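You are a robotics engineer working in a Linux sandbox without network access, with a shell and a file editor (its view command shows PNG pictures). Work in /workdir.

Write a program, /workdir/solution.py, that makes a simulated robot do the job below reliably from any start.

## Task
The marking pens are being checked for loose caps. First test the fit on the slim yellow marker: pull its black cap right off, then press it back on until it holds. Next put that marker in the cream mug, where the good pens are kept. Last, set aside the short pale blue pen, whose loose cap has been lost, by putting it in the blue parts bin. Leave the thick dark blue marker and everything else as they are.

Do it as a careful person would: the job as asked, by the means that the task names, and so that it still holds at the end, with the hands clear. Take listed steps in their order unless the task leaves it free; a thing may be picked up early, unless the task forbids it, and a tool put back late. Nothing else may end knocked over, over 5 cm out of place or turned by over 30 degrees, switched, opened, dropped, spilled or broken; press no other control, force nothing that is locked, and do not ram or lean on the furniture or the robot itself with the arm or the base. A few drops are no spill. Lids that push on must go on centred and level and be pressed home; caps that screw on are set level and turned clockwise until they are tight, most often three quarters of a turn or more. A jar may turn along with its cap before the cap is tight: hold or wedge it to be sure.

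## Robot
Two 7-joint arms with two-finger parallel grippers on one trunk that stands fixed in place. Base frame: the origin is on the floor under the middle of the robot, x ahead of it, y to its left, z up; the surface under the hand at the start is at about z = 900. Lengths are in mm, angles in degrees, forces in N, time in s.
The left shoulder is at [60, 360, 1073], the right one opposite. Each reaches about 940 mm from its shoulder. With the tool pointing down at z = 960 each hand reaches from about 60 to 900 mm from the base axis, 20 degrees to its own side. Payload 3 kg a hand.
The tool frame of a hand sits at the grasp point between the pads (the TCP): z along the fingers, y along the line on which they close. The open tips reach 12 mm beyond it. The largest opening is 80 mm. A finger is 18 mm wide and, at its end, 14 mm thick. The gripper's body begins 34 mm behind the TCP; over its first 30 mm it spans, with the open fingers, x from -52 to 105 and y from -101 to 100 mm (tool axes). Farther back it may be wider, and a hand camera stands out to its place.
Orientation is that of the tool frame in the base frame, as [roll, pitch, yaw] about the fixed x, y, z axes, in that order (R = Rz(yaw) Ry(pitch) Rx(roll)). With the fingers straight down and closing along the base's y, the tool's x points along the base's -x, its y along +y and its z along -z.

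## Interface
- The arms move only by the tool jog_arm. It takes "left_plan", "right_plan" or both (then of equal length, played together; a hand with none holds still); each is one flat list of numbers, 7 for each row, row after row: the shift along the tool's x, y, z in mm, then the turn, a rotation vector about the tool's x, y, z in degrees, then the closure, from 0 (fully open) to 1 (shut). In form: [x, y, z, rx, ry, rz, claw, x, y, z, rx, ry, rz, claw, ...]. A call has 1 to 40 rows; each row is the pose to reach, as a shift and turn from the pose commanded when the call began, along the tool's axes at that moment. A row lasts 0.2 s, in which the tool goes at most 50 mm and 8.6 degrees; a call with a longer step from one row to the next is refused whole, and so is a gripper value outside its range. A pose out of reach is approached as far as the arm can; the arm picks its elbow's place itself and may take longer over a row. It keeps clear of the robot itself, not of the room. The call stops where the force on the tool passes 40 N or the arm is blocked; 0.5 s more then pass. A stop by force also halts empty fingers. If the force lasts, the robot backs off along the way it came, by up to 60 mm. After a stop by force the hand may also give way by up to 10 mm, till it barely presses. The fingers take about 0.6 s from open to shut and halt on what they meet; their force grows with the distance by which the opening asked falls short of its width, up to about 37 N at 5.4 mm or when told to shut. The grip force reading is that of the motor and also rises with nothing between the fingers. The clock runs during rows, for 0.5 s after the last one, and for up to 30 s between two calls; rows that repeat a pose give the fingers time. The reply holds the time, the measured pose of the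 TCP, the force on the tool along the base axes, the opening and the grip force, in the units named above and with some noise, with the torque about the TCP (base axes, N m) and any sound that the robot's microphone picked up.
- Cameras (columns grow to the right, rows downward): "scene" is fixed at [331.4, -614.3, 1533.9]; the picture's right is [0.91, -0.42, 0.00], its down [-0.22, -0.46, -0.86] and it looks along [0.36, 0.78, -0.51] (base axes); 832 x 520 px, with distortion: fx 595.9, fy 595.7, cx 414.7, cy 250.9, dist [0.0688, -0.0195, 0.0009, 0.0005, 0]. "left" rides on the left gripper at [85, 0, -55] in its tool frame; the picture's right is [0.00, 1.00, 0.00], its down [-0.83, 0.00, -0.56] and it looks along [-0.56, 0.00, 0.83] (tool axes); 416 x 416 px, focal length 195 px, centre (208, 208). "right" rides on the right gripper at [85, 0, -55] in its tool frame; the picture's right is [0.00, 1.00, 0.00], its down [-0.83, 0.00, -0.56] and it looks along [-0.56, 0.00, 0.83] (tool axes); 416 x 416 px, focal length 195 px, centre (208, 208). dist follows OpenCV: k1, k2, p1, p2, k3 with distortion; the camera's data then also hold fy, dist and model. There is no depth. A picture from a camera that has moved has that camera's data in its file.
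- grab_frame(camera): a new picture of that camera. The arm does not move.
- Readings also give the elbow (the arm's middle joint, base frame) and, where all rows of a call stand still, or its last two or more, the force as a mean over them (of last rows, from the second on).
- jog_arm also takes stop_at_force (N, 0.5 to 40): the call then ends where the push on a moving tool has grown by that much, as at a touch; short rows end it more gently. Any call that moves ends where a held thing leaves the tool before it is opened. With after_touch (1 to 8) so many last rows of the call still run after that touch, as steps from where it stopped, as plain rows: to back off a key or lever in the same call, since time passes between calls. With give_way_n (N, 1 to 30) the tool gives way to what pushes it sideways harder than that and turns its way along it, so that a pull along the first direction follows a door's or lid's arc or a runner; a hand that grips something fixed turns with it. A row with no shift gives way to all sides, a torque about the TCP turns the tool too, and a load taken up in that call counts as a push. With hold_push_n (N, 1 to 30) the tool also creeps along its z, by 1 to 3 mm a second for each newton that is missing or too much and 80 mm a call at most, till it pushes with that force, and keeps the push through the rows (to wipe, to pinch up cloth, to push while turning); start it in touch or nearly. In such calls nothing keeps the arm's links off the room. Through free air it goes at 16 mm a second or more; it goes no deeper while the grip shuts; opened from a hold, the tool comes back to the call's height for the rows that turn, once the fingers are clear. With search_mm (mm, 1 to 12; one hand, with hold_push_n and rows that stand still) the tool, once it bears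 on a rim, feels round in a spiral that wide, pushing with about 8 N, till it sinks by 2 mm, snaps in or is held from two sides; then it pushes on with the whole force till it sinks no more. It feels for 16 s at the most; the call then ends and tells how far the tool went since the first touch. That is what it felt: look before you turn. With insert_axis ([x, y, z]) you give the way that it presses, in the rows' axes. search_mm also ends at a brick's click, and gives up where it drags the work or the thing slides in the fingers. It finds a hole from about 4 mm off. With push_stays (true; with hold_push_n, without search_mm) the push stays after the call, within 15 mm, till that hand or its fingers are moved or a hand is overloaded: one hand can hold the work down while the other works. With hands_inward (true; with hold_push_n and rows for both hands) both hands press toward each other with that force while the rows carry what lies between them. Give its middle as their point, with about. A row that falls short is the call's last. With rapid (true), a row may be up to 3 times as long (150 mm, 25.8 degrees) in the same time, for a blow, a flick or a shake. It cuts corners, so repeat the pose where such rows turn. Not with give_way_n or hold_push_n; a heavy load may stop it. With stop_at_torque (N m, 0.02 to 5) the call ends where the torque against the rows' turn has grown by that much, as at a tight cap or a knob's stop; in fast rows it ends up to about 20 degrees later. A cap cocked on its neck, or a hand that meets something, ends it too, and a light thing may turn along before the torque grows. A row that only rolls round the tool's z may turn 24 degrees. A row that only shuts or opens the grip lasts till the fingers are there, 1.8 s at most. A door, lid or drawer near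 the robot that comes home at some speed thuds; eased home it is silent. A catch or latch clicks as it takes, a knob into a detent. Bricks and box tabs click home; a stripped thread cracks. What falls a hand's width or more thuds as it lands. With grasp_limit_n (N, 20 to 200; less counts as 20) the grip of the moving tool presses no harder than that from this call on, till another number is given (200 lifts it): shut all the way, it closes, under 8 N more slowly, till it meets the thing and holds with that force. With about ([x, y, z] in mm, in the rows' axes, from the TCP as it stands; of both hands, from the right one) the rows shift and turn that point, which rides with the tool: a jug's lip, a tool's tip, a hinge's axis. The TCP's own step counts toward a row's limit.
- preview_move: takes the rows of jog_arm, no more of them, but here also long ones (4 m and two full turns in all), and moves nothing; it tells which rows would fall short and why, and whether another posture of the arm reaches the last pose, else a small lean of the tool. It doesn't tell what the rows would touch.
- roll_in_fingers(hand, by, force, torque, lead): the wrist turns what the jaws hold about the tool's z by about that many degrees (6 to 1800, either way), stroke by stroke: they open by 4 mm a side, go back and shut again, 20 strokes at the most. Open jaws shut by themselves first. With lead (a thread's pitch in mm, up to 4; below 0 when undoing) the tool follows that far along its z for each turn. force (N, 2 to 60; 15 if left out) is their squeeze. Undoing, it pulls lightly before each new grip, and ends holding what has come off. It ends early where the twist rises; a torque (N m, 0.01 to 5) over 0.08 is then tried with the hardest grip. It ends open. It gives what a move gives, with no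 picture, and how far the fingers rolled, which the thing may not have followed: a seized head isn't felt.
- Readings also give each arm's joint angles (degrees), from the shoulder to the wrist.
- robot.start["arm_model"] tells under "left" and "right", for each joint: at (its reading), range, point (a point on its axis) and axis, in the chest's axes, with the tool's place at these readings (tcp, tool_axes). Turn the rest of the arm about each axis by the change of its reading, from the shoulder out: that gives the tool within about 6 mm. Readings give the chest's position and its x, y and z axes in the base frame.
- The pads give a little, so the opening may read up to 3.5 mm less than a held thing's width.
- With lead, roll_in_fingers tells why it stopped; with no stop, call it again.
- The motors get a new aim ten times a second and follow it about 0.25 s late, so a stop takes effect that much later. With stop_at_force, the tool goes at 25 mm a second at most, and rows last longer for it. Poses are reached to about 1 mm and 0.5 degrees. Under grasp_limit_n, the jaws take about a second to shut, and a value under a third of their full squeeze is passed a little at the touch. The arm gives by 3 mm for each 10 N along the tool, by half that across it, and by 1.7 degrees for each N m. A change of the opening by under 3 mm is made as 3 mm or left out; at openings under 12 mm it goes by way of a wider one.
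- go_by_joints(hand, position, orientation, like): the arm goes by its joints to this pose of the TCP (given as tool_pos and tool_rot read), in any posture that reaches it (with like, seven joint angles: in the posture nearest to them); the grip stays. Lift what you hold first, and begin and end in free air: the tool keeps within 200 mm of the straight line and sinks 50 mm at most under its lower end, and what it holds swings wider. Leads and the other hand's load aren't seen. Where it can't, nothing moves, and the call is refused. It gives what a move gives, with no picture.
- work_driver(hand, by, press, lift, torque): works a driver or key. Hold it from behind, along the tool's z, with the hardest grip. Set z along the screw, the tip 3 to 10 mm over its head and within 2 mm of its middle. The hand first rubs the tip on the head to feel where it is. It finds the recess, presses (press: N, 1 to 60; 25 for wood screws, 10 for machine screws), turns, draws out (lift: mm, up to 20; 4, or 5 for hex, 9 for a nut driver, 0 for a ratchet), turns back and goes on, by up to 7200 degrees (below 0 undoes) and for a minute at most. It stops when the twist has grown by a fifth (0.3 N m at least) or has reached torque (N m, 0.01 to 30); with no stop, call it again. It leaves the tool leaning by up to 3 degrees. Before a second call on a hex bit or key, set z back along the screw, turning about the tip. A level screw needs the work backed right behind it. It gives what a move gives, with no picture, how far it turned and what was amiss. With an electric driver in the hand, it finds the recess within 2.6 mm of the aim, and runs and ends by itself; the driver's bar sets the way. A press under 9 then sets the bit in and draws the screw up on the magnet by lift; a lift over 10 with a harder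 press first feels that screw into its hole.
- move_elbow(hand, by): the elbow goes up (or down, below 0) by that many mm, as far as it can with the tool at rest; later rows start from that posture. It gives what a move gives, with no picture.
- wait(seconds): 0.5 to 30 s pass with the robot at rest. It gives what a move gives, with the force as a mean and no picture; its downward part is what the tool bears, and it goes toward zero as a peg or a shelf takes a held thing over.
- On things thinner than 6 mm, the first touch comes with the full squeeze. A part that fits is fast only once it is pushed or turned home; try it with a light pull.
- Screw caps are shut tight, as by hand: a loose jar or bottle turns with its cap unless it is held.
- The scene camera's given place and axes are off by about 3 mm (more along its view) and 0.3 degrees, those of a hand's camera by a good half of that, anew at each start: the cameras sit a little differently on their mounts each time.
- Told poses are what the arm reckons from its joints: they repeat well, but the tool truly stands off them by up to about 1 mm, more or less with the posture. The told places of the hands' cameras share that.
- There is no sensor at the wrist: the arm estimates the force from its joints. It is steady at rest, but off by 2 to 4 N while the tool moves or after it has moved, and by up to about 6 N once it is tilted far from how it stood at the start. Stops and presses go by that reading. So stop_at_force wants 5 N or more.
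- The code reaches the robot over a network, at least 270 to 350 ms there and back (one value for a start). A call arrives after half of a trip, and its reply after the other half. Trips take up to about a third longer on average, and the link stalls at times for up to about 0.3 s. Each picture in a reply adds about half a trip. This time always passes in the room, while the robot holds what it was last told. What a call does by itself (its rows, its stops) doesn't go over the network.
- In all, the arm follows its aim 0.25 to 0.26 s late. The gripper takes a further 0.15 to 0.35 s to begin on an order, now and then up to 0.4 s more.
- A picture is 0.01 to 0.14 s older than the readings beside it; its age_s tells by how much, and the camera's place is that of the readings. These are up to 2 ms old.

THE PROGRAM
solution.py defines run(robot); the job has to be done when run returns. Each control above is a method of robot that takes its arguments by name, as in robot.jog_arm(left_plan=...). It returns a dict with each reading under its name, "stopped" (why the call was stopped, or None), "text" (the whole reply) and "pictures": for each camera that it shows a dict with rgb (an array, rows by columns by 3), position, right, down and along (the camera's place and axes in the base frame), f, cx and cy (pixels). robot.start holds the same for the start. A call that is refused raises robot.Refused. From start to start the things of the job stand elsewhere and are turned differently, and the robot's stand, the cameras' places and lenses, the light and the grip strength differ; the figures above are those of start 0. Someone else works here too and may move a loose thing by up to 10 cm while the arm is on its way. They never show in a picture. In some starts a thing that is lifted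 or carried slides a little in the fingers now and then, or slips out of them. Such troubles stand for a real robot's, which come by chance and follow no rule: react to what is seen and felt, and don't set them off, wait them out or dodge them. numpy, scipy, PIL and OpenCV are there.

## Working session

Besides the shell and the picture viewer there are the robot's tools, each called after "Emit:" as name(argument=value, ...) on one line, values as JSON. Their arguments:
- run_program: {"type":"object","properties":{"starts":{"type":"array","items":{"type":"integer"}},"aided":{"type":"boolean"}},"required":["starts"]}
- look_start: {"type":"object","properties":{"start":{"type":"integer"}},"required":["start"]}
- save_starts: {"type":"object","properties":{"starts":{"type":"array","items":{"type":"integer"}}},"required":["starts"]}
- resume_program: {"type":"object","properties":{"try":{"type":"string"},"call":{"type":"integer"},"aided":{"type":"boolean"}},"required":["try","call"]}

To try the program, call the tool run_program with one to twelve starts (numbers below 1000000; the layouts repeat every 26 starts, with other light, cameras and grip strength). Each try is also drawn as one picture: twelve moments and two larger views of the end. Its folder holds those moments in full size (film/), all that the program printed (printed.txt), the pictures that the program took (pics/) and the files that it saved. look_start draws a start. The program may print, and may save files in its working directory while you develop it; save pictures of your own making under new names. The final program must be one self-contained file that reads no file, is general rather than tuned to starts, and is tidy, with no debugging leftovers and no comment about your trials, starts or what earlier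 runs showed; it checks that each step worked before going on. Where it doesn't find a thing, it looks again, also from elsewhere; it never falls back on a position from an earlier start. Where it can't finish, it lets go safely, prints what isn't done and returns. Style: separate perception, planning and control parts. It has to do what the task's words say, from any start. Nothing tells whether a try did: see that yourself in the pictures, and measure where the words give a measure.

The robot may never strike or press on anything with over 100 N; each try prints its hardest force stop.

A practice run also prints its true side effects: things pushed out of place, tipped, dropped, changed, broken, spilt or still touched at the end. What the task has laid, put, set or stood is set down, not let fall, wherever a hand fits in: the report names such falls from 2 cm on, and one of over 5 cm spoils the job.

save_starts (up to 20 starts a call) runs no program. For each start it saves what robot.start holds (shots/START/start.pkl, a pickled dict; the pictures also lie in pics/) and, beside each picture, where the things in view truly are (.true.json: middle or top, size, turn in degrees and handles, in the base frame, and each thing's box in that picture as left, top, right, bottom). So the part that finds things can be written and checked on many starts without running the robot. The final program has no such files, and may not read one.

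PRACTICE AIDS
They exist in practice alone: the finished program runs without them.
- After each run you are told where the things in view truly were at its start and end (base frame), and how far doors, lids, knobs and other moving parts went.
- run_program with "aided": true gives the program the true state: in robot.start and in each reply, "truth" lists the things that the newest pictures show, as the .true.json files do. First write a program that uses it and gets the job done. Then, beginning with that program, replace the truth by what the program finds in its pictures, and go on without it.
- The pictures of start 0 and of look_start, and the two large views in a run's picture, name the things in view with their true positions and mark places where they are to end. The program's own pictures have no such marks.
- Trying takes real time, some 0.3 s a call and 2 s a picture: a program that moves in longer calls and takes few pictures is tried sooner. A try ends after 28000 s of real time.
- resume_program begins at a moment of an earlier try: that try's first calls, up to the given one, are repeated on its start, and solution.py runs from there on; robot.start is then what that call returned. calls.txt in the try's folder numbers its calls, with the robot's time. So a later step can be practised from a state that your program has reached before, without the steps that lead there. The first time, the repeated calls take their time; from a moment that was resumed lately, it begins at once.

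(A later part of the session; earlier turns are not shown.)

```bash
cd /workdir && sed -n 294,490p src/1_perc.py
```

```text
def is_same_place(kind, pen, other):
    """Whether two sightings agree; a cap looks alike either way round."""
    alignment = abs(pen.axis @ other.axis) if kind is CAP else pen.axis @ other.axis
    return np.linalg.norm(pen.centre - other.centre) < (10 if is_standing(pen) else 30) and alignment > 0.9


def locate_pen(views, kind, misses=()):
    """Places of the pen, the best supported first; outlying ones have to show in two views.

    Places that have twice been among the misses are left out."""
    sightings = [(quality, pen) for view in views for quality, pen in find_pens(view, kind)
                 if sum(np.linalg.norm(pen.centre - miss) < 25 for miss in misses) < 2]

    def support(item):
        return [quality for quality, other in sightings
                if np.linalg.norm(other.centre - item[1].centre) < 15]
    places = []
    for item in sorted(sightings, key=lambda item: item[0] + sum(support(item)), reverse=True):
        pen = item[1]
        plausible = len(support(item)) > 1 or np.linalg.norm(pen.centre - SHARED_MIDDLE) < SHARED_RADIUS
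        if plausible and all(np.linalg.norm(pen.centre - other.centre) > 25 for other in places):
            places.append(pen)
    return places


def is_uncapped(view, marker):
    """Whether the marker shows its white neck."""
    grid = np.array(list(product(MARKER.barrel / 2 + np.linspace(6, 13, 8), np.linspace(-3.5, 3.5, 5))))
    neck = view.at(view.value, marker.centre + grid @ [marker.axis, crosswise(view, marker)])
    return np.percentile(neck, 35) > 1.6 * view.bench_level


def mouth_area(view, cap):
    """The dark area, in square mm, of the end that would be the cap's mouth; its top is smaller."""
    grid = np.array(list(product(np.arange(-11.0, 11.5), np.arange(-20.0, 20.5))))
    end = cap.centre - CAP.barrel / 2 * cap.axis + grid @ [crosswise(view, cap), UP]
    bench = np.median(view.at(view.value, cap.centre + circle(30.0, -CAP.radius)))
    return float(ramp(view.at(view.value, end) / bench, 0.4, 0.15).sum())


# ---- mug and bin ----

MUG_SHAPE = np.vstack([circle(MUG_RADIUS, MUG_RIM_Z, 36), circle(MUG_RADIUS - 1.5, BENCH_Z + 8, 36),
                       circle(MUG_RADIUS - 5, BENCH_Z, 36)])
MUG_HANDLE = np.array([[52, 0, 979], [62, 0, 976], [69, 0, 967], [72, 0, 955], [69, 0, 943],
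                       [62, 0, 934], [52, 0, 929]], float)
BIN_SHAPE = np.vstack([corners((-half_length + cut, -half_width + 4 - cut, z), (half_length - cut, half_width - 4 + cut, z))
                       for half_length, half_width, z in ((BIN_HALF_LENGTH, BIN_HALF_WIDTH, BIN_RIM_Z),
                                                          (BIN_HALF_LENGTH - 4, BIN_HALF_WIDTH - 4, BENCH_Z))
                       for cut in (0, 4)])


def placed(points, vessel):
    return points @ turn("z", vessel.yaw).T + [vessel.centre[0], vessel.centre[1], 0.0]


def vessel_at(x, y, yaw=0.0):
    return Vessel(np.array([x, y, BENCH_Z]), float(yaw))


def filled_places(views, colour, radius, top, count):
    """Places on the bench where an upright cylinder would have this colour in most views."""
    x, y = np.meshgrid(np.arange(*WORK_AREA[0], 10.0), np.arange(*WORK_AREA[1], 10.0), indexing="ij")
    inside = np.vstack([circle(radius, z, 7) for z in np.linspace(BENCH_Z + 12, top - 8, 3)])
    points = np.stack([x, y, 0 * x], axis=-1)[:, :, None] + inside
    votes = np.zeros(x.shape)
    for view in views:
        seen = view.at(view.free, points)
        filled = (view.at(view.likeness(colour), points) * seen + 0.35 * (1 - seen)).mean(axis=2)
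        votes += np.log(filled + 0.08)
    peaks = np.argwhere(votes == maximum_filter(votes, 7))
    peaks = sorted(map(tuple, peaks), key=lambda peak: -votes[peak])[:count]
    return [(x[peak], y[peak]) for peak in peaks]


def handle_yaw(views, centre):
    def evidence(yaw):
        total = 0.0
        for view in views:
            body = cv2.convexHull(view.project(placed(MUG_SHAPE, Vessel(centre, 0))).astype(np.float32))
            pixels = view.project(placed(MUG_HANDLE, Vessel(centre, yaw)))
            clear = [cv2.pointPolygonTest(body, (float(u), float(v)), True) < -1.5 for u, v in pixels]
            match = view.sample(view.likeness("cream"), pixels) * \
                ramp(view.sample(view.value, pixels) / view.bench_level, 1.3, 1.9)
            total += ((match - 0.5) * view.sample(view.free, pixels) * clear).sum()
        return total
    return float(max(np.arange(-180, 180, 4.0), key=evidence))


def fit_mug(views, centre, reaches=(6.0, 3.0, 1.5)):
    best, quality = fit_outline(views, "cream", lambda p: MUG_SHAPE + [p[0], p[1], 0.0],
                                centre[:2], [1.5, 1.5], reaches)
    return np.array([best[0], best[1], BENCH_Z]), quality


def find_mug(views):
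    fits = [fit_mug(views, place) for place in filled_places(views, "cream", 28, MUG_RIM_Z, 6)]
    centre, quality = max(fits, key=lambda fit: fit[1])
    return Vessel(centre, handle_yaw(views, centre)) if quality > 0.3 else None


def bin_faces():
    length, width = BIN_HALF_LENGTH - 2, BIN_HALF_WIDTH - 2
    return [corners((-length, side, BENCH_Z), (length, side, BIN_RIM_Z)) for side in (-width, width)] + [
        corners((length, -width, BENCH_Z), (length, width, BIN_RIM_Z)),
        corners((-length, -width, BENCH_Z), (-length, width, BIN_LIP_Z)),
        corners((-length, -width, BENCH_Z), (length, width, BENCH_Z))]


def front_evidence(view, vessel):
    """How well the picture agrees with this end being the low, labelled front."""
    def paint(image, points, value):
        pixels = np.round(view.project(placed(points, vessel))).astype(np.int32)
        cv2.fillConvexPoly(image, cv2.convexHull(pixels), value)
    gaps = np.zeros(view.free.shape, np.float32)
    paint(gaps, BIN_SHAPE, 1.0)
    gaps = cv2.erode(gaps, np.ones((5, 5), np.uint8))
    for face in bin_faces():
        paint(gaps, face, 0.0)
    if (view.position - vessel.centre) @ heading(vessel.yaw) < -BIN_HALF_LENGTH:
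        paint(gaps, corners((-116, -45, 938), (-116, 45, 962)), 1.0)
    return float((gaps * view.free * (0.5 - view.likeness("blue"))).sum())


def fit_bin(views, start, reaches=(6.0, 3.0, 1.5)):
    best, quality = fit_outline(views, "blue", lambda p: placed(BIN_SHAPE, vessel_at(*p)),
                                start, [1.5, 1.5, 1.0], reaches)
    return vessel_at(*best), quality


def orient_bin(views, vessel):
    return max((vessel, Vessel(vessel.centre, wrap(vessel.yaw + 180))),
               key=lambda option: sum(front_evidence(view, option) for view in views))


def find_bin(views):
    fits = [fit_bin(views, (x, y, yaw), (14.0, 6.0))
            for x, y in filled_places(views, "blue", 55, BIN_RIM_Z, 2) for yaw in (0, 45, 90, 135)]
    vessel, _ = max(fits, key=lambda fit: fit[1])
    vessel, quality = fit_bin(views, (*vessel.centre[:2], vessel.yaw))
    return orient_bin(views, vessel) if quality > 0.3 else None


def displacement(before, after):
    """How far a vessel's corners have moved at most."""
    swing = np.radians(abs(wrap(after.yaw - before.yaw))) * BIN_HALF_LENGTH
    return float(np.linalg.norm(after.centre - before.centre) + swing)


# ---- checks ----

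def area_of(view, image, outline):
    """The area, in pixels, that a likeness image covers within the outline of these points."""
    inside = np.zeros(view.free.shape, np.float32)
    cv2.fillConvexPoly(inside, cv2.convexHull(np.round(view.project(outline)).astype(np.int32)), 1.0)
    return float((image * inside * view.free).sum())


def barrel_in_hand(view):
    """Whether a yellow barrel sticks out ahead of the fingers."""
    points = np.array(list(product([0.0], np.linspace(-4, 4, 5), np.linspace(25, 70, 10))))
    return view.at(view.likeness("yellow"), view.hand.pose.to_base(points)).mean() > 0.4


def marker_in_mug(view, mug):
    """Whether the cream inside of the mug shows a yellow barrel or a black cap."""
    red, green, blue = np.moveaxis(view.rgb / (view.value[..., None] + 4.0), 2, 0)
    yellow = ramp(np.minimum(red, green) - blue, 0.4, 0.5) * ramp(green - red, -0.25, -0.15)
    dark = ramp(view.value / view.bench_level, 0.8, 0.6)
    mouth = placed(circle(MUG_RADIUS - 7, MUG_RIM_Z), mug)
    return area_of(view, np.maximum(yellow, dark), mouth) > 120


def pen_in_bin(view, parts_bin):
    """Whether a narrow patch in the bin is much paler than the blue right round it."""
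    length, width = BIN_HALF_LENGTH - 8, BIN_HALF_WIDTH - 8
    floor = corners((-length, -width, BIN_FLOOR_Z), (length, width, BIN_FLOOR_Z + 20))
    paler = cv2.morphologyEx(np.log(view.rgb[..., 0] + 10.0), cv2.MORPH_TOPHAT, np.ones((27, 27)))
    return area_of(view, ramp(paler, 0.55, 0.75), placed(floor, parts_bin)) > 150


def bare_spot(views, mug, near):
    """The emptiest patch of bench near a given place."""
    patch = np.vstack([circle(radius, BENCH_Z) for radius in range(8, 90, 8)])
    marks = [view.free * np.maximum(np.abs(np.log((view.value + 1) / view.bench_level)) > 0.5,
                                    view.likeness("black") > 0.7) for view in views]

    def clutter(spot):
        marked = sum(view.at(mark, patch + spot) for view, mark in zip(views, marks))
        seen = sum(view.at(view.free, patch + spot) for view in views)
        return ((marked + 0.01) / (seen + 0.02)).mean() + np.linalg.norm(spot - near) / 8000 \
            + ramp(np.linalg.norm((mug.centre - spot)[:2]), 210, 140)
    return min((near + [x, y, 0.0] for x in range(-90, 41, 15) for y in range(-120, 61, 15)), key=clutter)
```

```bash
cd /workdir && cat src/2_plan.py
```

```text
# ======================================================================================
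# Planning
# ======================================================================================

GRASP_Z, LAST_LOOK_Z = 913.0, 955.0
LOOK_Z, TRAVEL_Z, HIGH_Z = 1042.0, 1060.0, 1125.0
MAX_STRETCH = 713.0
YAW_MIDDLE, YAW_PLAY = {"left": -52.0, "right": 52.0}, 147.0
ALLOWED_FALL = 49.0

# `direct` tells whether the pen can go straight on to the other hand from this grasp.
Grasp = namedtuple("Grasp", "side pose opening direct")
# `overlap` is how much of the pen's tail lies between the left fingers; `made_for` is the bin's place.
BinPlan = namedtuple("BinPlan", "entry overlap made_for")
CAP_OVERLAP, LOOSE_CAP_OVERLAP, TAIL_OVERLAPS = 27.0, 18.0, (25.0, 18.0, 11.0)


def leaned(lean):
    return Rotation.from_rotvec([lean[1], -lean[0], 0.0], degrees=True).as_matrix()


def pointing_down(position, yaw, lean=(0.0, 0.0)):
    """Fingers down with the camera facing `yaw`, then leaned to point toward the vector `lean`."""
    return Pose(np.array(position, float), leaned(lean) @ turn("z", yaw) @ turn("y", 180))


def outward(side, position):
    return bearing(position - SHOULDER[side])


def coordinates(side, pose):
    """Position, yaw and lean of a pose, the yaw unwrapped about the middle of the wrist's travel."""
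    fingers = pose.rotation[:, 2]
    lean = np.degrees(np.arccos(np.clip(-fingers[2], -1, 1))) * heading(bearing(fingers))[:2]
    middle = outward(side, pose.position) + YAW_MIDDLE[side]
    yaw = middle + wrap(bearing(-(leaned(lean).T @ pose.rotation)[:, 0]) - middle)
    return np.r_[pose.position, yaw, lean]


def path_between(side, start, goal, steps):
    """Poses along the straight line, which turn the wrist the way that stays within its travel."""
    first, last = coordinates(side, start), coordinates(side, goal)
    return [pointing_down(c[:3], c[3], c[4:]) for c in np.linspace(first, last, steps + 1)[1:]]


def steps_between(side, start, goal, stride):
    change = coordinates(side, goal) - coordinates(side, start)
    swing = np.hypot(change[3], np.linalg.norm(change[4:])) * 1.2
    return int(max(np.linalg.norm(change[:3]) / stride, swing / 7.5)) + 1


def stretch(side, positions, fingers):
    """Distance from the shoulder to the wrist, for tool positions and one finger direction."""
    flange = positions - 207.0 * fingers - SHOULDER[side]
    along = flange @ fingers
    return np.hypot(along, np.sqrt(np.maximum((flange ** 2).sum(axis=-1) - along ** 2, 0)) - 88.0)


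def wrist_turn(side, pose):
    return abs(coordinates(side, pose)[3] - outward(side, pose.position) - YAW_MIDDLE[side])


def reachable(side, pose):
    return stretch(side, pose.position, pose.rotation[:, 2]) < MAX_STRETCH \
        and wrist_turn(side, pose) < YAW_PLAY


def within_reach(side, pose):
    """The pose, drawn toward the shoulder as far as the arm's length demands."""
    while stretch(side, pose.position, pose.rotation[:, 2]) > MAX_STRETCH:
        pose = Pose(pose.position - 5.0 * heading(outward(side, pose.position)), pose.rotation)
    return pose


# ---- waiting and looking ----

PARKED = {"left": pointing_down([480, 300, 1260], 0), "right": pointing_down([440, -210, 1320], 0)}
PARKED_WIDE = {"left": pointing_down([420, 490, 1260], 0), "right": pointing_down([400, -420, 1320], 0)}
LOOKOUTS = [{"left": pointing_down([520, 250, 1220], 0, (8, 0)), "right": pointing_down([520, -160, 1220], 0, (8, 0))},
            {"left": PARKED["left"], "right": pointing_down([560, -20, 1080], 0)},
            {"left": pointing_down([560, 160, 1080], 0), "right": PARKED["right"]},
            {"left": pointing_down([660, 270, 1160], -20), "right": pointing_down([660, -180, 1160], 20)},
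            {"left": pointing_down([430, 230, 1160], 0, (-10, 0)), "right": pointing_down([430, -140, 1160], 0, (-10, 0))}]


def parking_pose(side, clear_of=None):
    """Where a hand waits; farther out if the other is to work at a pose on its side."""
    near = clear_of is not None and np.linalg.norm((clear_of.position - PARKED[side].position)[:2]) < 215.0
    return (PARKED_WIDE if near else PARKED)[side]


# ---- clearance ----

def box_surface(low, high, spacing):
    ticks = [np.linspace(a, b, int((b - a) / spacing) + 2) for a, b in zip(low, high)]
    grid = np.stack(np.meshgrid(*ticks), axis=-1).reshape(-1, 3)
    return grid[((grid == low) | (grid == high)).any(axis=1)]


def tube_surface(radius, z0, z1, spacing):
    return np.vstack([circle(radius, z, int(2 * np.pi * radius / spacing) + 2)
                      for z in np.linspace(z0, z1, int((z1 - z0) / spacing) + 2)])


def hand_surface(opening, spacing):
    """Points on the hand, drawn out backward so that they also cover its way in."""
    finger, back = opening / 2 + 14.0, -170.0
    boxes = [(-10, 10, finger, FINGERTIP, -34), (-11, 11, finger + 12, -18, -34),
             (-20, 20, 101, -34, back), (-53, -20, 17, -43, back), (20, 70, 6, -66, back),
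             (70, 97, 13, -45, back), (97, 107, 13, -53, back)]
    return np.vstack([box_surface((x0, -half, rear), (x1, half, front), spacing)
                      for x0, x1, half, front, rear in boxes] + [tube_surface(45, back, -100, spacing)])


class Ground:
    """Heights of the bench, the mug and the bin, the last two widened by a margin."""

    CORNER, SIZE = np.array([0, -900]), (1400, 1800)

    def __init__(self, mug, parts_bin, margin):
        self.height = np.full(self.SIZE, BENCH_Z, np.float32)
        length, width = BIN_HALF_LENGTH, BIN_HALF_WIDTH
        blocks = [(parts_bin, -length, length, -width, width, BIN_FLOOR_Z),
                  (parts_bin, -length, 4 - length, -width, width, BIN_LIP_Z),
                  (mug, 0, 77, -7, 7, MUG_RIM_Z - 10),
                  (parts_bin, length - 15, length, -width, width, BIN_RIM_Z - 10),
                  (parts_bin, length - 4, length, -width, width, BIN_RIM_Z)]
        for y0, y1, inner in ((width - 4, width, width - 15), (4 - width, -width, 15 - width)):
            blocks += [(parts_bin, -length, length, y0, y1, BIN_RIM_Z),
                       (parts_bin, -length, 4 - length, inner, y1, BIN_RIM_Z)]
        for vessel, x0, x1, y0, y1, top in blocks:
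            self._raise(placed(corners((x0, y0, 0), (x1, y1, 0)), vessel), top, margin)
        self._raise(placed(circle(MUG_RADIUS, 0), mug), MUG_RIM_Z, margin)

    def _raise(self, outline, top, margin):
        widened = (outline[:, None] + circle(margin, 0, 12)).reshape(-1, 3)
        cells = np.round(widened[:, :2] - self.CORNER).astype(np.int32)[:, ::-1]
        layer = cv2.fillConvexPoly(np.zeros_like(self.height), cv2.convexHull(cells.copy()), top)
        np.maximum(self.height, layer, out=self.height)

    def lowest(self, places, rotation, points):
        """The height to which a tool with these surface points can sink at each place."""
        offsets = points @ rotation.T
        offsets = offsets[offsets[:, 2] < BIN_RIM_Z - BENCH_Z]
        starts = np.round(np.atleast_2d(places)[:, :2] - self.CORNER).astype(int) @ [self.SIZE[1], 1]
        shifts = np.round(offsets[:, :2]).astype(int) @ [self.SIZE[1], 1]
        heights = self.height.take(starts[:, None] + shifts, mode="clip")
        return (heights - offsets[:, 2].astype(np.float32)).max(axis=1)

    def clears(self, pose, points):
        return self.lowest(pose.position, pose.rotation, points)[0] <= pose.position[2]


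# ---- picking up and handing over ----

def plan_grasp(kind, pen, mug, parts_bin, sides):
    """The plainest grasp from above that an arm reaches and that keeps off the mug and the bin.

    Beside an obstacle the hand comes down off the pen's axis or askew with its fingers wider;
    they draw the pen in as they shut."""
    grounds = {margin: Ground(mug, parts_bin, margin) for margin in (12.0, 6.0)}
    options = []
    for side, flip, slide, offset, skew, margin in product(
            sides, (1, -1), (0, -8, 8, -16, 16, -28, 28),
            (0, -6, 6, -12, 12, -18, 18, -23, 23), (0, -15, 15, -30, 30), grounds):
        station, plain = kind.grip + slide, slide == offset == skew == 0
        if plain or -kind.barrel / 2 + 8 < station < kind.barrel / 2 + 8:
            close_enough = plain or (kind is not CAP and abs(slide) <= 8 and abs(skew) <= 15)
            direct = side == "right" and flip == 1 and close_enough
            cost = 200 * (not direct) + abs(slide) + abs(offset) + abs(skew) + 40 * (margin < 10)
            options.append((cost, side, flip, station, offset, skew, margin, direct))
    for _, side, flip, station, offset, skew, margin, direct in sorted(options):
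        yaw = bearing(pen.axis * flip * kind.end) + skew
        place = pen.centre + station * pen.axis + offset * heading(yaw + 90)
        pose = pointing_down([place[0], place[1], GRASP_Z], yaw)
        opening = min(2 * (kind.radius + abs(offset)) + 18 + 0.4 * abs(skew), 80.0)
        if reachable(side, pose) and reachable(side, pose.at_height(LOOK_Z)) \
                and grounds[margin].clears(pose, hand_surface(opening, 8.0)):
            return Grasp(side, pose, opening, direct)
    return None


def toppling_sweep(pose):
    """Start and end of the stroke with which shut fingers tip over a pen that stands at the pose."""
    return [pose.shifted([distance, 0.0, 0.0]) for distance in (38.0, -15.0)]


def plan_toppling(kind, pen, mug, parts_bin, sides, free_spot):
    """A pose of the shut hand at a standing pen's shoulder, facing free bench."""
    ground, surface = Ground(mug, parts_bin, 12.0), hand_surface(0.0, 8.0)
    yaws = sorted(range(0, 360, 20),
                  key=lambda yaw: np.linalg.norm(pen.centre + 50.0 * heading(yaw) - free_spot))
    for yaw, side in product(yaws, sides):
        pose = pointing_down(pen.centre + (0.33 * kind.barrel + FINGERTIP) * UP, yaw)
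        if all(reachable(side, end) and reachable(side, end.at_height(LOOK_Z))
               and ground.clears(end, surface) for end in (pose, *toppling_sweep(pose))):
            return Grasp(side, pose, 0.0, False)
    return None


def pen_look_pose(grasp, ahead):
    return within_reach(grasp.side, grasp.pose.shifted([-ahead, 0.0, 0.0]).at_height(LOOK_Z + 3))


def mouth_look_pose(side, cap):
    """A pose from which the hand's camera looks slantwise into the end that would be the cap's mouth."""
    place = (cap.centre - 130.0 * cap.axis) * [1, 1, 0] + LOOK_Z * UP
    poses = [pointing_down(place + 50.0 * heading(yaw), yaw) for yaw in bearing(cap.axis) + np.array([90, -90])]
    return within_reach(side, min(poses, key=partial(wrist_turn, side)))


def giving_pose(station):
    """The right hand, leaned so that the pen's free end points up and to the left."""
    return pointing_down([station[0], station[1], 1045.0], 90.0, (0.0, 45.0))


def handover_station(marker):
    """A place beside the marker's own, where both arms reach well and the bench below is free."""
    return np.array([np.clip(marker.centre[0] - 50, 540, 660), np.clip(marker.centre[1] - 10, -60, 60), 0.0])


def taking_pose(giver, end, overlap):
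    """The left hand in line with the pen, its fingertips `overlap` past the end (in the giver's frame)."""
    facing = np.array([[0.0, 0.0, 1.0], [0.0, -1.0, 0.0], [1.0, 0.0, 0.0]])
    return Pose(giver.to_base(end), giver.rotation @ facing).advanced(overlap - FINGERTIP)


def plan_relay(kind, pen, grasp, spot):
    """Where to lay the pen again so that the right hand can take it for the handover."""
    yaw = bearing(-grasp.pose.rotation[:, 0]) - bearing(pen.axis * kind.end)
    poses = [pointing_down([spot[0], spot[1], GRASP_Z], yaw + wanted) for wanted in (40, 120)]
    return min(poses, key=lambda pose: wrist_turn(grasp.side, pose))


def laying_pose(side, spot):
    """The right hand upright, or the left, which holds things by an end, leaned so that they lie down."""
    lean = -38.0 * heading(-150.0)[:2] if side == "left" else (0.0, 0.0)
    return pointing_down([spot[0], spot[1], GRASP_Z], -150.0 if side == "left" else 30.0, lean)


# ---- putting down ----

def plan_mug_entry(mug, parts_bin):
    """The left hand upright over the mug's rim, turned so that it keeps clear of the bin."""
    surface = hand_surface(26.0, 8.0)
    surface = surface[surface[:, 2] < -30]
    poses = [pointing_down([mug.centre[0], mug.centre[1], MUG_RIM_Z - 12], yaw)
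             for yaw in sorted(range(-150, 61, 15), key=lambda yaw: abs(yaw + 40))]
    for margin in (25.0, 12.0, 5.0):
        ground = Ground(mug, parts_bin, margin)
        for pose in poses:
            if reachable("left", pose) and ground.clears(pose, surface):
                return pose
    return None


def bin_look_pose(parts_bin, back=170.0):
    yaw = outward("left", parts_bin.centre)
    place = parts_bin.centre - back * heading(yaw) + 330.0 * UP
    return within_reach("left", pointing_down(place, yaw, 8.0 * heading(yaw)[:2]))


def bin_check_pose(parts_bin):
    """The left hand turned round, so that its camera looks down into the bin from beyond the wrist."""
    away = outward("left", parts_bin.centre)
    place = parts_bin.centre - 60.0 * heading(away) + 240.0 * UP
    return within_reach("left", pointing_down(place, away - 175.0, 28.0 * heading(away)[:2]))


def fall_height(pose, overlap):
    """How far the middle of the pale pen is above the height at which it rests in the bin."""
    middle = pose.advanced(FINGERTIP - overlap + FLUX_LENGTH / 2)
    return float(middle.position[2] - BIN_FLOOR_Z - FLUX_PEN.radius)


def deepest_bin_pose(ground, parts_bin, overlap):
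    """The reachable pose of the left hand that brings the pen, held by its tail, lowest in the bin."""
    nib = FINGERTIP - overlap + FLUX_LENGTH
    away = outward("left", parts_bin.centre)

    def surface(spacing):
        return np.vstack([hand_surface(32.0, spacing), tube_surface(11, 0, nib - FLUX_PEN.head, spacing),
                          tube_surface(4, nib - FLUX_PEN.head, nib, spacing)])

    def rate(places, yaw, lean, points):
        rotation = pointing_down(parts_bin.centre, yaw, lean).rotation
        fingers = rotation[:, 2]
        tcp = np.c_[places, ground.lowest(places, rotation, points)]
        landing = (tcp + nib * fingers - parts_bin.centre) @ turn("z", parts_bin.yaw)
        outside = np.maximum(np.abs(landing[:, :2]) - [BIN_HALF_LENGTH - 15, BIN_HALF_WIDTH - 12], 0)
        longest = np.maximum(stretch("left", tcp, fingers), stretch("left", tcp - 130 * fingers, fingers))
        penalty = 3 * np.maximum(longest - MAX_STRETCH, 0) + 10 * outside.sum(axis=1) \
            + 3 * max(abs(yaw - away - YAW_MIDDLE["left"]) - YAW_PLAY + 7, 0) \
            + 0.35 * max(np.linalg.norm(lean) - 40, 0)
        return -(tcp[:, 2] + (nib - FLUX_LENGTH / 2) * fingers[2] + penalty), tcp

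    grid = np.array(list(product(range(-112, 113, 8), range(-64, 65, 8), [0])))
    places, coarse, fine, seeds = placed(grid, parts_bin)[:, :2], surface(10.0), surface(4.0), []
    for yaw, tilt, veer in product(np.arange(-190, 86, 12.5) + away, (8, 18, 28, 38, 48), (-30, 0, 30)):
        lean = tilt * heading(away + veer)[:2]
        scores, _ = rate(places, yaw, lean, coarse)
        seeds.append((scores.max(), *places[scores.argmax()], yaw, *lean))

    def score(c):
        return rate(c[None, :2], c[2], c[3:], fine)[0][0]
    best, _ = max((climb(score, seed[1:], [4, 4, 6, 5, 5], 4) for seed in sorted(seeds)[-24:]),
                  key=lambda fit: fit[1])
    return pointing_down(rate(best[None, :2], best[2], best[3:], fine)[1][0], best[2], best[3:])


def plan_bin_entry(mug, parts_bin, overlaps):
    """The firmest hold and the most room round the hand that still bring the pen well down."""
    for overlap, margin in product(overlaps, (11.0, 6.0)):
        entry = deepest_bin_pose(Ground(mug, parts_bin, margin), parts_bin, overlap)
        if fall_height(entry, overlap) < 36.0:
            break
    return BinPlan(entry, overlap, parts_bin)


def above_bin(entry, overlap):
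    """The entry pose, drawn back along the fingers until the nib is above the bin's rim."""
    rise = BIN_RIM_Z + 15.0 - entry.advanced(FINGERTIP - overlap + FLUX_LENGTH).position[2]
    return within_reach("left", entry.advanced(rise / entry.rotation[2, 2]))


def route_past_mug(start, goal, mug):
    """Poses of the left hand that lead to the goal without carrying the pen over the mug."""
    first, last = (pose.advanced(40.0).position * [1, 1, 0] for pose in (start, goal))
    course, centre = last - first, mug.centre * [1, 1, 0]
    share = float(np.clip((centre - first) @ course / max(course @ course, 1.0), 0.0, 1.0))
    miss = first + share * course - centre
    if not 0.1 < share < 0.95 or np.linalg.norm(miss) > 90.0:
        return [goal]
    via = path_between("left", start, goal, 20)[int(20 * share) - 1]
    detour = 100.0 * heading(bearing(course) - 90) - miss
    return [within_reach("left", Pose(via.position + detour, via.rotation)), goal]
```

```bash
cd /workdir && sed -n 1,320p src/3_control.py
```

```text
# ======================================================================================
# Control
# ======================================================================================

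SIDES, OTHER = ("left", "right"), {"left": "right", "right": "left"}
FULL_OPENING = 80.0
STILL = (0.0,) * 6


class Setback(Exception):
    """A step has not worked, but may when it is begun afresh."""


class Impasse(Exception):
    """The job cannot go on."""


class Rig:
    """The arms and cameras, with their newest readings."""

    def __init__(self, robot):
        self.robot, self.readings = robot, robot.start
        self.closure = {side: float(self.opening(side) < 30.0) for side in SIDES}
        self.sounds = ""
        self.calibration, self.first_views = {}, []
        for camera, picture in robot.start["pictures"].items():
            view = View(picture, self.hand(camera))
            error = find_mount_error(view) if camera in SIDES else np.zeros(3)
            self.calibration[camera] = (view.gains, error)
            self.first_views.append(View(picture, self.hand(camera), view.gains, error))

    def pose(self, side):
        rotation = Rotation.from_euler("xyz", self.readings[f"{side}_tool_rot"], degrees=True)
        return Pose(np.array(self.readings[f"{side}_tool_pos"], float), rotation.as_matrix())

    def opening(self, side):
        return float(self.readings[f"{side}_grip_width"])

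    def force(self, side):
        return np.array(self.readings[f"{side}_contact_force"], float)

    def hand(self, camera):
        return Hand(self.pose(camera), self.opening(camera)) if camera in SIDES else None

    def holds(self, side):
        return self.closure[side] == 1.0 and 9.0 < self.opening(side) < 30.0

    def check_hold(self, kind, *sides):
        for side in sides:
            if not self.holds(side):
                raise Setback(f"the {kind.name} has slipped out of the {side} hand")

    def look(self, camera):
        picture = self.robot.grab_frame(camera=camera)["pictures"][camera]
        return View(picture, self.hand(camera), *self.calibration.get(camera, ()))

    def jog(self, rows, **options):
        """Play rows of shift and turn for one or both hands; True if the call was stopped."""
        plans = {f"{side}_plan": [float(value) for row in plan for value in (*row, self.closure[side])]
                 for side, plan in rows.items()}
        try:
            self.readings = self.robot.jog_arm(**plans, **options)
        except self.robot.Refused as refusal:
            raise Setback(f"a move was refused ({refusal})") from refusal
        self.sounds += " ".join(line for line in self.readings["text"].splitlines() if "heard" in line)
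        return bool(self.readings["stopped"])

    def rows_to(self, side, poses):
        start = self.pose(side)
        return [(*start.to_tool(pose.position),
                 *Rotation.from_matrix(start.rotation.T @ pose.rotation).as_rotvec(degrees=True))
                for pose in poses]

    def move(self, stride=35.0, **goals):
        """Move one or both hands through free air, and check that they arrive."""
        steps = max(steps_between(side, self.pose(side), goal, stride) for side, goal in goals.items())
        paths = {side: path_between(side, self.pose(side), goal, steps) for side, goal in goals.items()}
        for first in range(0, steps, 22):
            if self.jog({side: self.rows_to(side, path[first:first + 22]) for side, path in paths.items()}):
                raise Setback(f"a move was stopped ({self.readings['stopped']})")
        for side, goal in goals.items():
            miss = np.array(self.rows_to(side, [goal])[0])
            if np.linalg.norm(miss[:3]) > 8.0 or np.linalg.norm(miss[3:]) > 5.0:
                raise Setback(f"the {side} hand did not reach its place")

    def creep(self, side, goal, limit=6.0):
        """Move slowly toward the goal; True if the hand has met something, felt twice in one place."""
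        for _ in range(4):
            start = self.pose(side)
            steps = min(steps_between(side, start, goal, 5.0), 40)
            if not self.jog({side: self.rows_to(side, path_between(side, start, goal, steps))},
                            stop_at_force=limit):
                return False
            if np.linalg.norm(self.pose(side).position - start.position) < 3.0:
                break
        return True

    def slide(self, side, distance, stride=4.0, **options):
        """Shift the hand's aim along its fingers, whatever load it bears."""
        steps = min(int(abs(distance) / stride) + 1, 40)
        shifts = np.linspace(0.0, distance, steps + 1)[1:]
        return self.jog({side: [(0, 0, shift, 0, 0, 0) for shift in shifts]}, **options)

    def grip(self, side, opening=0.0):
        self.closure[side] = 1.0 - min(opening / FULL_OPENING, 1.0)
        self.jog({side: [STILL] * 3})

    def park(self, side, clear_of=None):
        """Take a hand up and out of the way, with the arm in its resting posture."""
        goal = parking_pose(side, clear_of)
        if np.linalg.norm(self.pose(side).position - goal.position) < 10.0:
            return
        self.rise(side, HIGH_Z)
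        angles = Rotation.from_matrix(goal.rotation).as_euler("xyz", degrees=True)
        try:
            self.readings = self.robot.go_by_joints(
                hand=side, position=goal.position.tolist(), orientation=angles.tolist(),
                like=self.robot.start[f"{side}_joint angles"])
        except self.robot.Refused:
            self.move(**{side: goal})

    def withdraw(self, side):
        """Draw a hand back along its fingers from whatever it is at, and park it."""
        if self.pose(side).position[2] < HIGH_Z - 5.0:
            self.move(**{side: within_reach(side, self.pose(side).advanced(-60.0))})
        self.park(side)

    def rise(self, side, z):
        if self.pose(side).position[2] < z - 5.0:
            self.move(**{side: within_reach(side, self.pose(side).at_height(z))})


class CapFit:
    """Moves of the cap in the left hand against the barrel in the right."""

    STIFFNESS = 1.05  # N per mm between the two hands when both hold the marker
    CLEAR_OF_NIB = 42.0

    def __init__(self, rig, seat):
        """`seat` is the left hand's pose at which the cap is home."""
        self.rig, self.giver, self.first_seat = rig, rig.pose("right"), seat
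        self.unloaded = rig.force("right")

    def seat(self):
        giver = self.rig.pose("right")
        return Pose(giver.to_base(self.giver.to_tool(self.first_seat.position)),
                    giver.rotation @ self.giver.rotation.T @ self.first_seat.rotation)

    def gap(self):
        return float(-self.seat().to_tool(self.rig.pose("left").position)[2])

    def shift(self):
        """How far the left hand is off the seat, in the right hand's frame."""
        return (self.rig.pose("left").position - self.seat().position) @ self.rig.pose("right").rotation

    def push(self):
        return float((self.rig.force("right") - self.unloaded) @ self.first_seat.rotation[:, 2])

    def pull_off(self):
        self.rig.slide("left", -60.0)
        self.rig.check_hold(MARKER, *SIDES)
        if self.gap() < 50.0:
            raise Setback("the cap did not come off")

    def find_neck(self, offset):
        """Bring the cap lightly over the nib, feeling round where it catches."""
        rig = self.rig
        if self.gap() < self.CLEAR_OF_NIB:
            rig.slide("left", self.gap() - self.CLEAR_OF_NIB, 8.0)
            rig.move(right=self.giver, left=self.first_seat.advanced(-self.CLEAR_OF_NIB))
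        rig.move(left=self.seat().shifted([offset, 0.0, -self.CLEAR_OF_NIB]))
        rig.slide("left", self.CLEAR_OF_NIB + 20.0, 3.0, stop_at_force=6.0)
        first_touch = self.gap()
        for _ in range(3):
            rig.check_hold(MARKER, *SIDES)
            before = self.gap()
            if before > 3.0:
                rig.jog({"left": [STILL] * 3}, hold_push_n=8.0, search_mm=5.0)
            if before - self.gap() < 2.0 or first_touch - self.gap() > 12.0:
                return

    def load(self, force, tolerance):
        for _ in range(3):
            if abs(force - self.push()) > tolerance and self.gap() > -20.0:
                self.rig.slide("left", (force - self.push()) / self.STIFFNESS, 3.0)
                self.rig.check_hold(MARKER, *SIDES)

    def press(self, force):
        """Press with this force, let the load off again and tug; True if the cap holds."""
        rig = self.rig
        self.load(force, 3.0)
        self.load(0.0, 1.5)
        if "snap" not in rig.sounds and abs(self.gap()) > 1.0:
            return False
        before = self.push()
        rig.slide("left", -4.5)
        resisted = before - self.push() > 2.5
        rig.slide("left", 4.5)
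        return resisted

    def is_round_neck(self):
        """Whether the cap meets the neck when it is nudged to either side."""
        rig, across, pushes = self.rig, self.first_seat.rotation[:, 0], []
        for nudge in (3.5, -7.0, 3.5):
            rig.jog({"left": [(nudge, 0, 0, 0, 0, 0)] * 2})
            pushes.append(rig.force("right") @ across)
        return min(pushes[0] - pushes[2], pushes[2] - pushes[1]) > 1.5

    def press_home(self):
        """Refit the cap, allowing for it or the barrel having slid in the pads."""
        rig = self.rig
        for offset in (0.0, 4.0, -4.0, 10.0, -10.0):
            rig.sounds = ""
            self.find_neck(offset)
            if self.press(15.0):
                return
            if self.is_round_neck():  # but askew: let it settle and take it afresh
                rig.grip("left", 2 * MARKER.radius + 8.0)
                rig.grip("left")
                if self.press(18.0) or self.press(25.0):
                    return
        rig.slide("left", self.gap() - 60.0, 8.0)
        raise Setback("the cap did not go back on")


# ======================================================================================
# The job
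# ======================================================================================

class Job:
    """The steps of the task, and what is known of the things on the bench."""

    def __init__(self, rig):
        self.rig = rig
        self.mug = self.bin = self.station = self.bin_plan = None
        self.bin_views = []
        self.sightings = {MARKER: [], CAP: [], FLUX_PEN: locate_pen(rig.first_views, FLUX_PEN)}
        self.cap_overlap = CAP_OVERLAP
        self.cap_in_doubt = self.cap_tested = self.pen_carried = False

    # ---- looking ----

    def look_around(self):
        """Fresh views of the bench from one lookout after another."""
        for side in SIDES:
            self.rig.park(side)
        for lookout in (PARKED, *LOOKOUTS):
            self.rig.move(**lookout)
            yield [self.rig.look(camera) for camera in ("scene", *SIDES)]

    def search(self, find, name, views=()):
        found = find(views) if views else None
        rounds = self.look_around()
        while not found:
            views = next(rounds, None)
            if views is None:
                raise Impasse(f"the {name} is nowhere to be seen")
            found = find(views)
        return found

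    def survey(self):
        views = self.rig.first_views
        self.mug = self.search(find_mug, "mug", views)
        self.bin = self.search(find_bin, "bin", views)
        self.sightings[MARKER] = self.search(partial(locate_pen, kind=MARKER), MARKER.name, views)
        self.station = handover_station(self.sightings[MARKER][0])
        self.rig.move(left=self.mug_entry().at_height(HIGH_Z))
        self.look_at_mug()

    def mug_entry(self):
        entry = plan_mug_entry(self.mug, self.bin)
        if entry is None:
            raise Setback("the hand has no room over the mug")
        return entry

    def look_at_mug(self):
        """Update the mug's place from the left hand's camera; returns the view."""
        view = self.rig.look("left")
        centre, quality = fit_mug([view], self.mug.centre)
        if quality > 0.35:
            self.mug = Vessel(centre, self.mug.yaw)
        else:
            self.mug = self.search(find_mug, "mug", [view, self.rig.look("scene")])
        return view

    def look_at_bin(self):
        """Update the bin's place from the left hand's camera; returns the view."""
        view = self.rig.look("left")
        seen, quality = fit_bin([view], (*self.bin.centre[:2], self.bin.yaw))
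        if quality < 0.35:
            self.bin_views = []
            self.bin = self.search(find_bin, "bin", [view, self.rig.look("scene")])
            return view
        if displacement(self.bin, seen) > 12.0:
            self.bin_views = []
        self.bin_views.append(view)
        self.bin, _ = fit_bin(self.bin_views, (*seen.centre[:2], seen.yaw), (3.0, 1.5))
        return view

    # ---- picking up ----

    def approach_for(self, kind, pen):
        sides = [side for side in ("right", "left") if not self.rig.holds(side)]
        if is_standing(pen):
            return plan_toppling(kind, pen, self.mug, self.bin, sides, self.station)
        return plan_grasp(kind, pen, self.mug, self.bin, sides)

    def look_from(self, side, pose):
        rig = self.rig
        rig.park(OTHER[side], clear_of=pose)
        rig.rise(side, LOOK_Z)
        rig.move(**{side: pose})
        return rig.look(side)

    def orient_cap(self, side, cap):
        """Look into both ends of the cap to tell which of them is its mouth."""
        return max((cap, Pen(cap.centre, -cap.axis)), key=lambda option: mouth_area(
            self.look_from(side, mouth_look_pose(side, option)), option))
```

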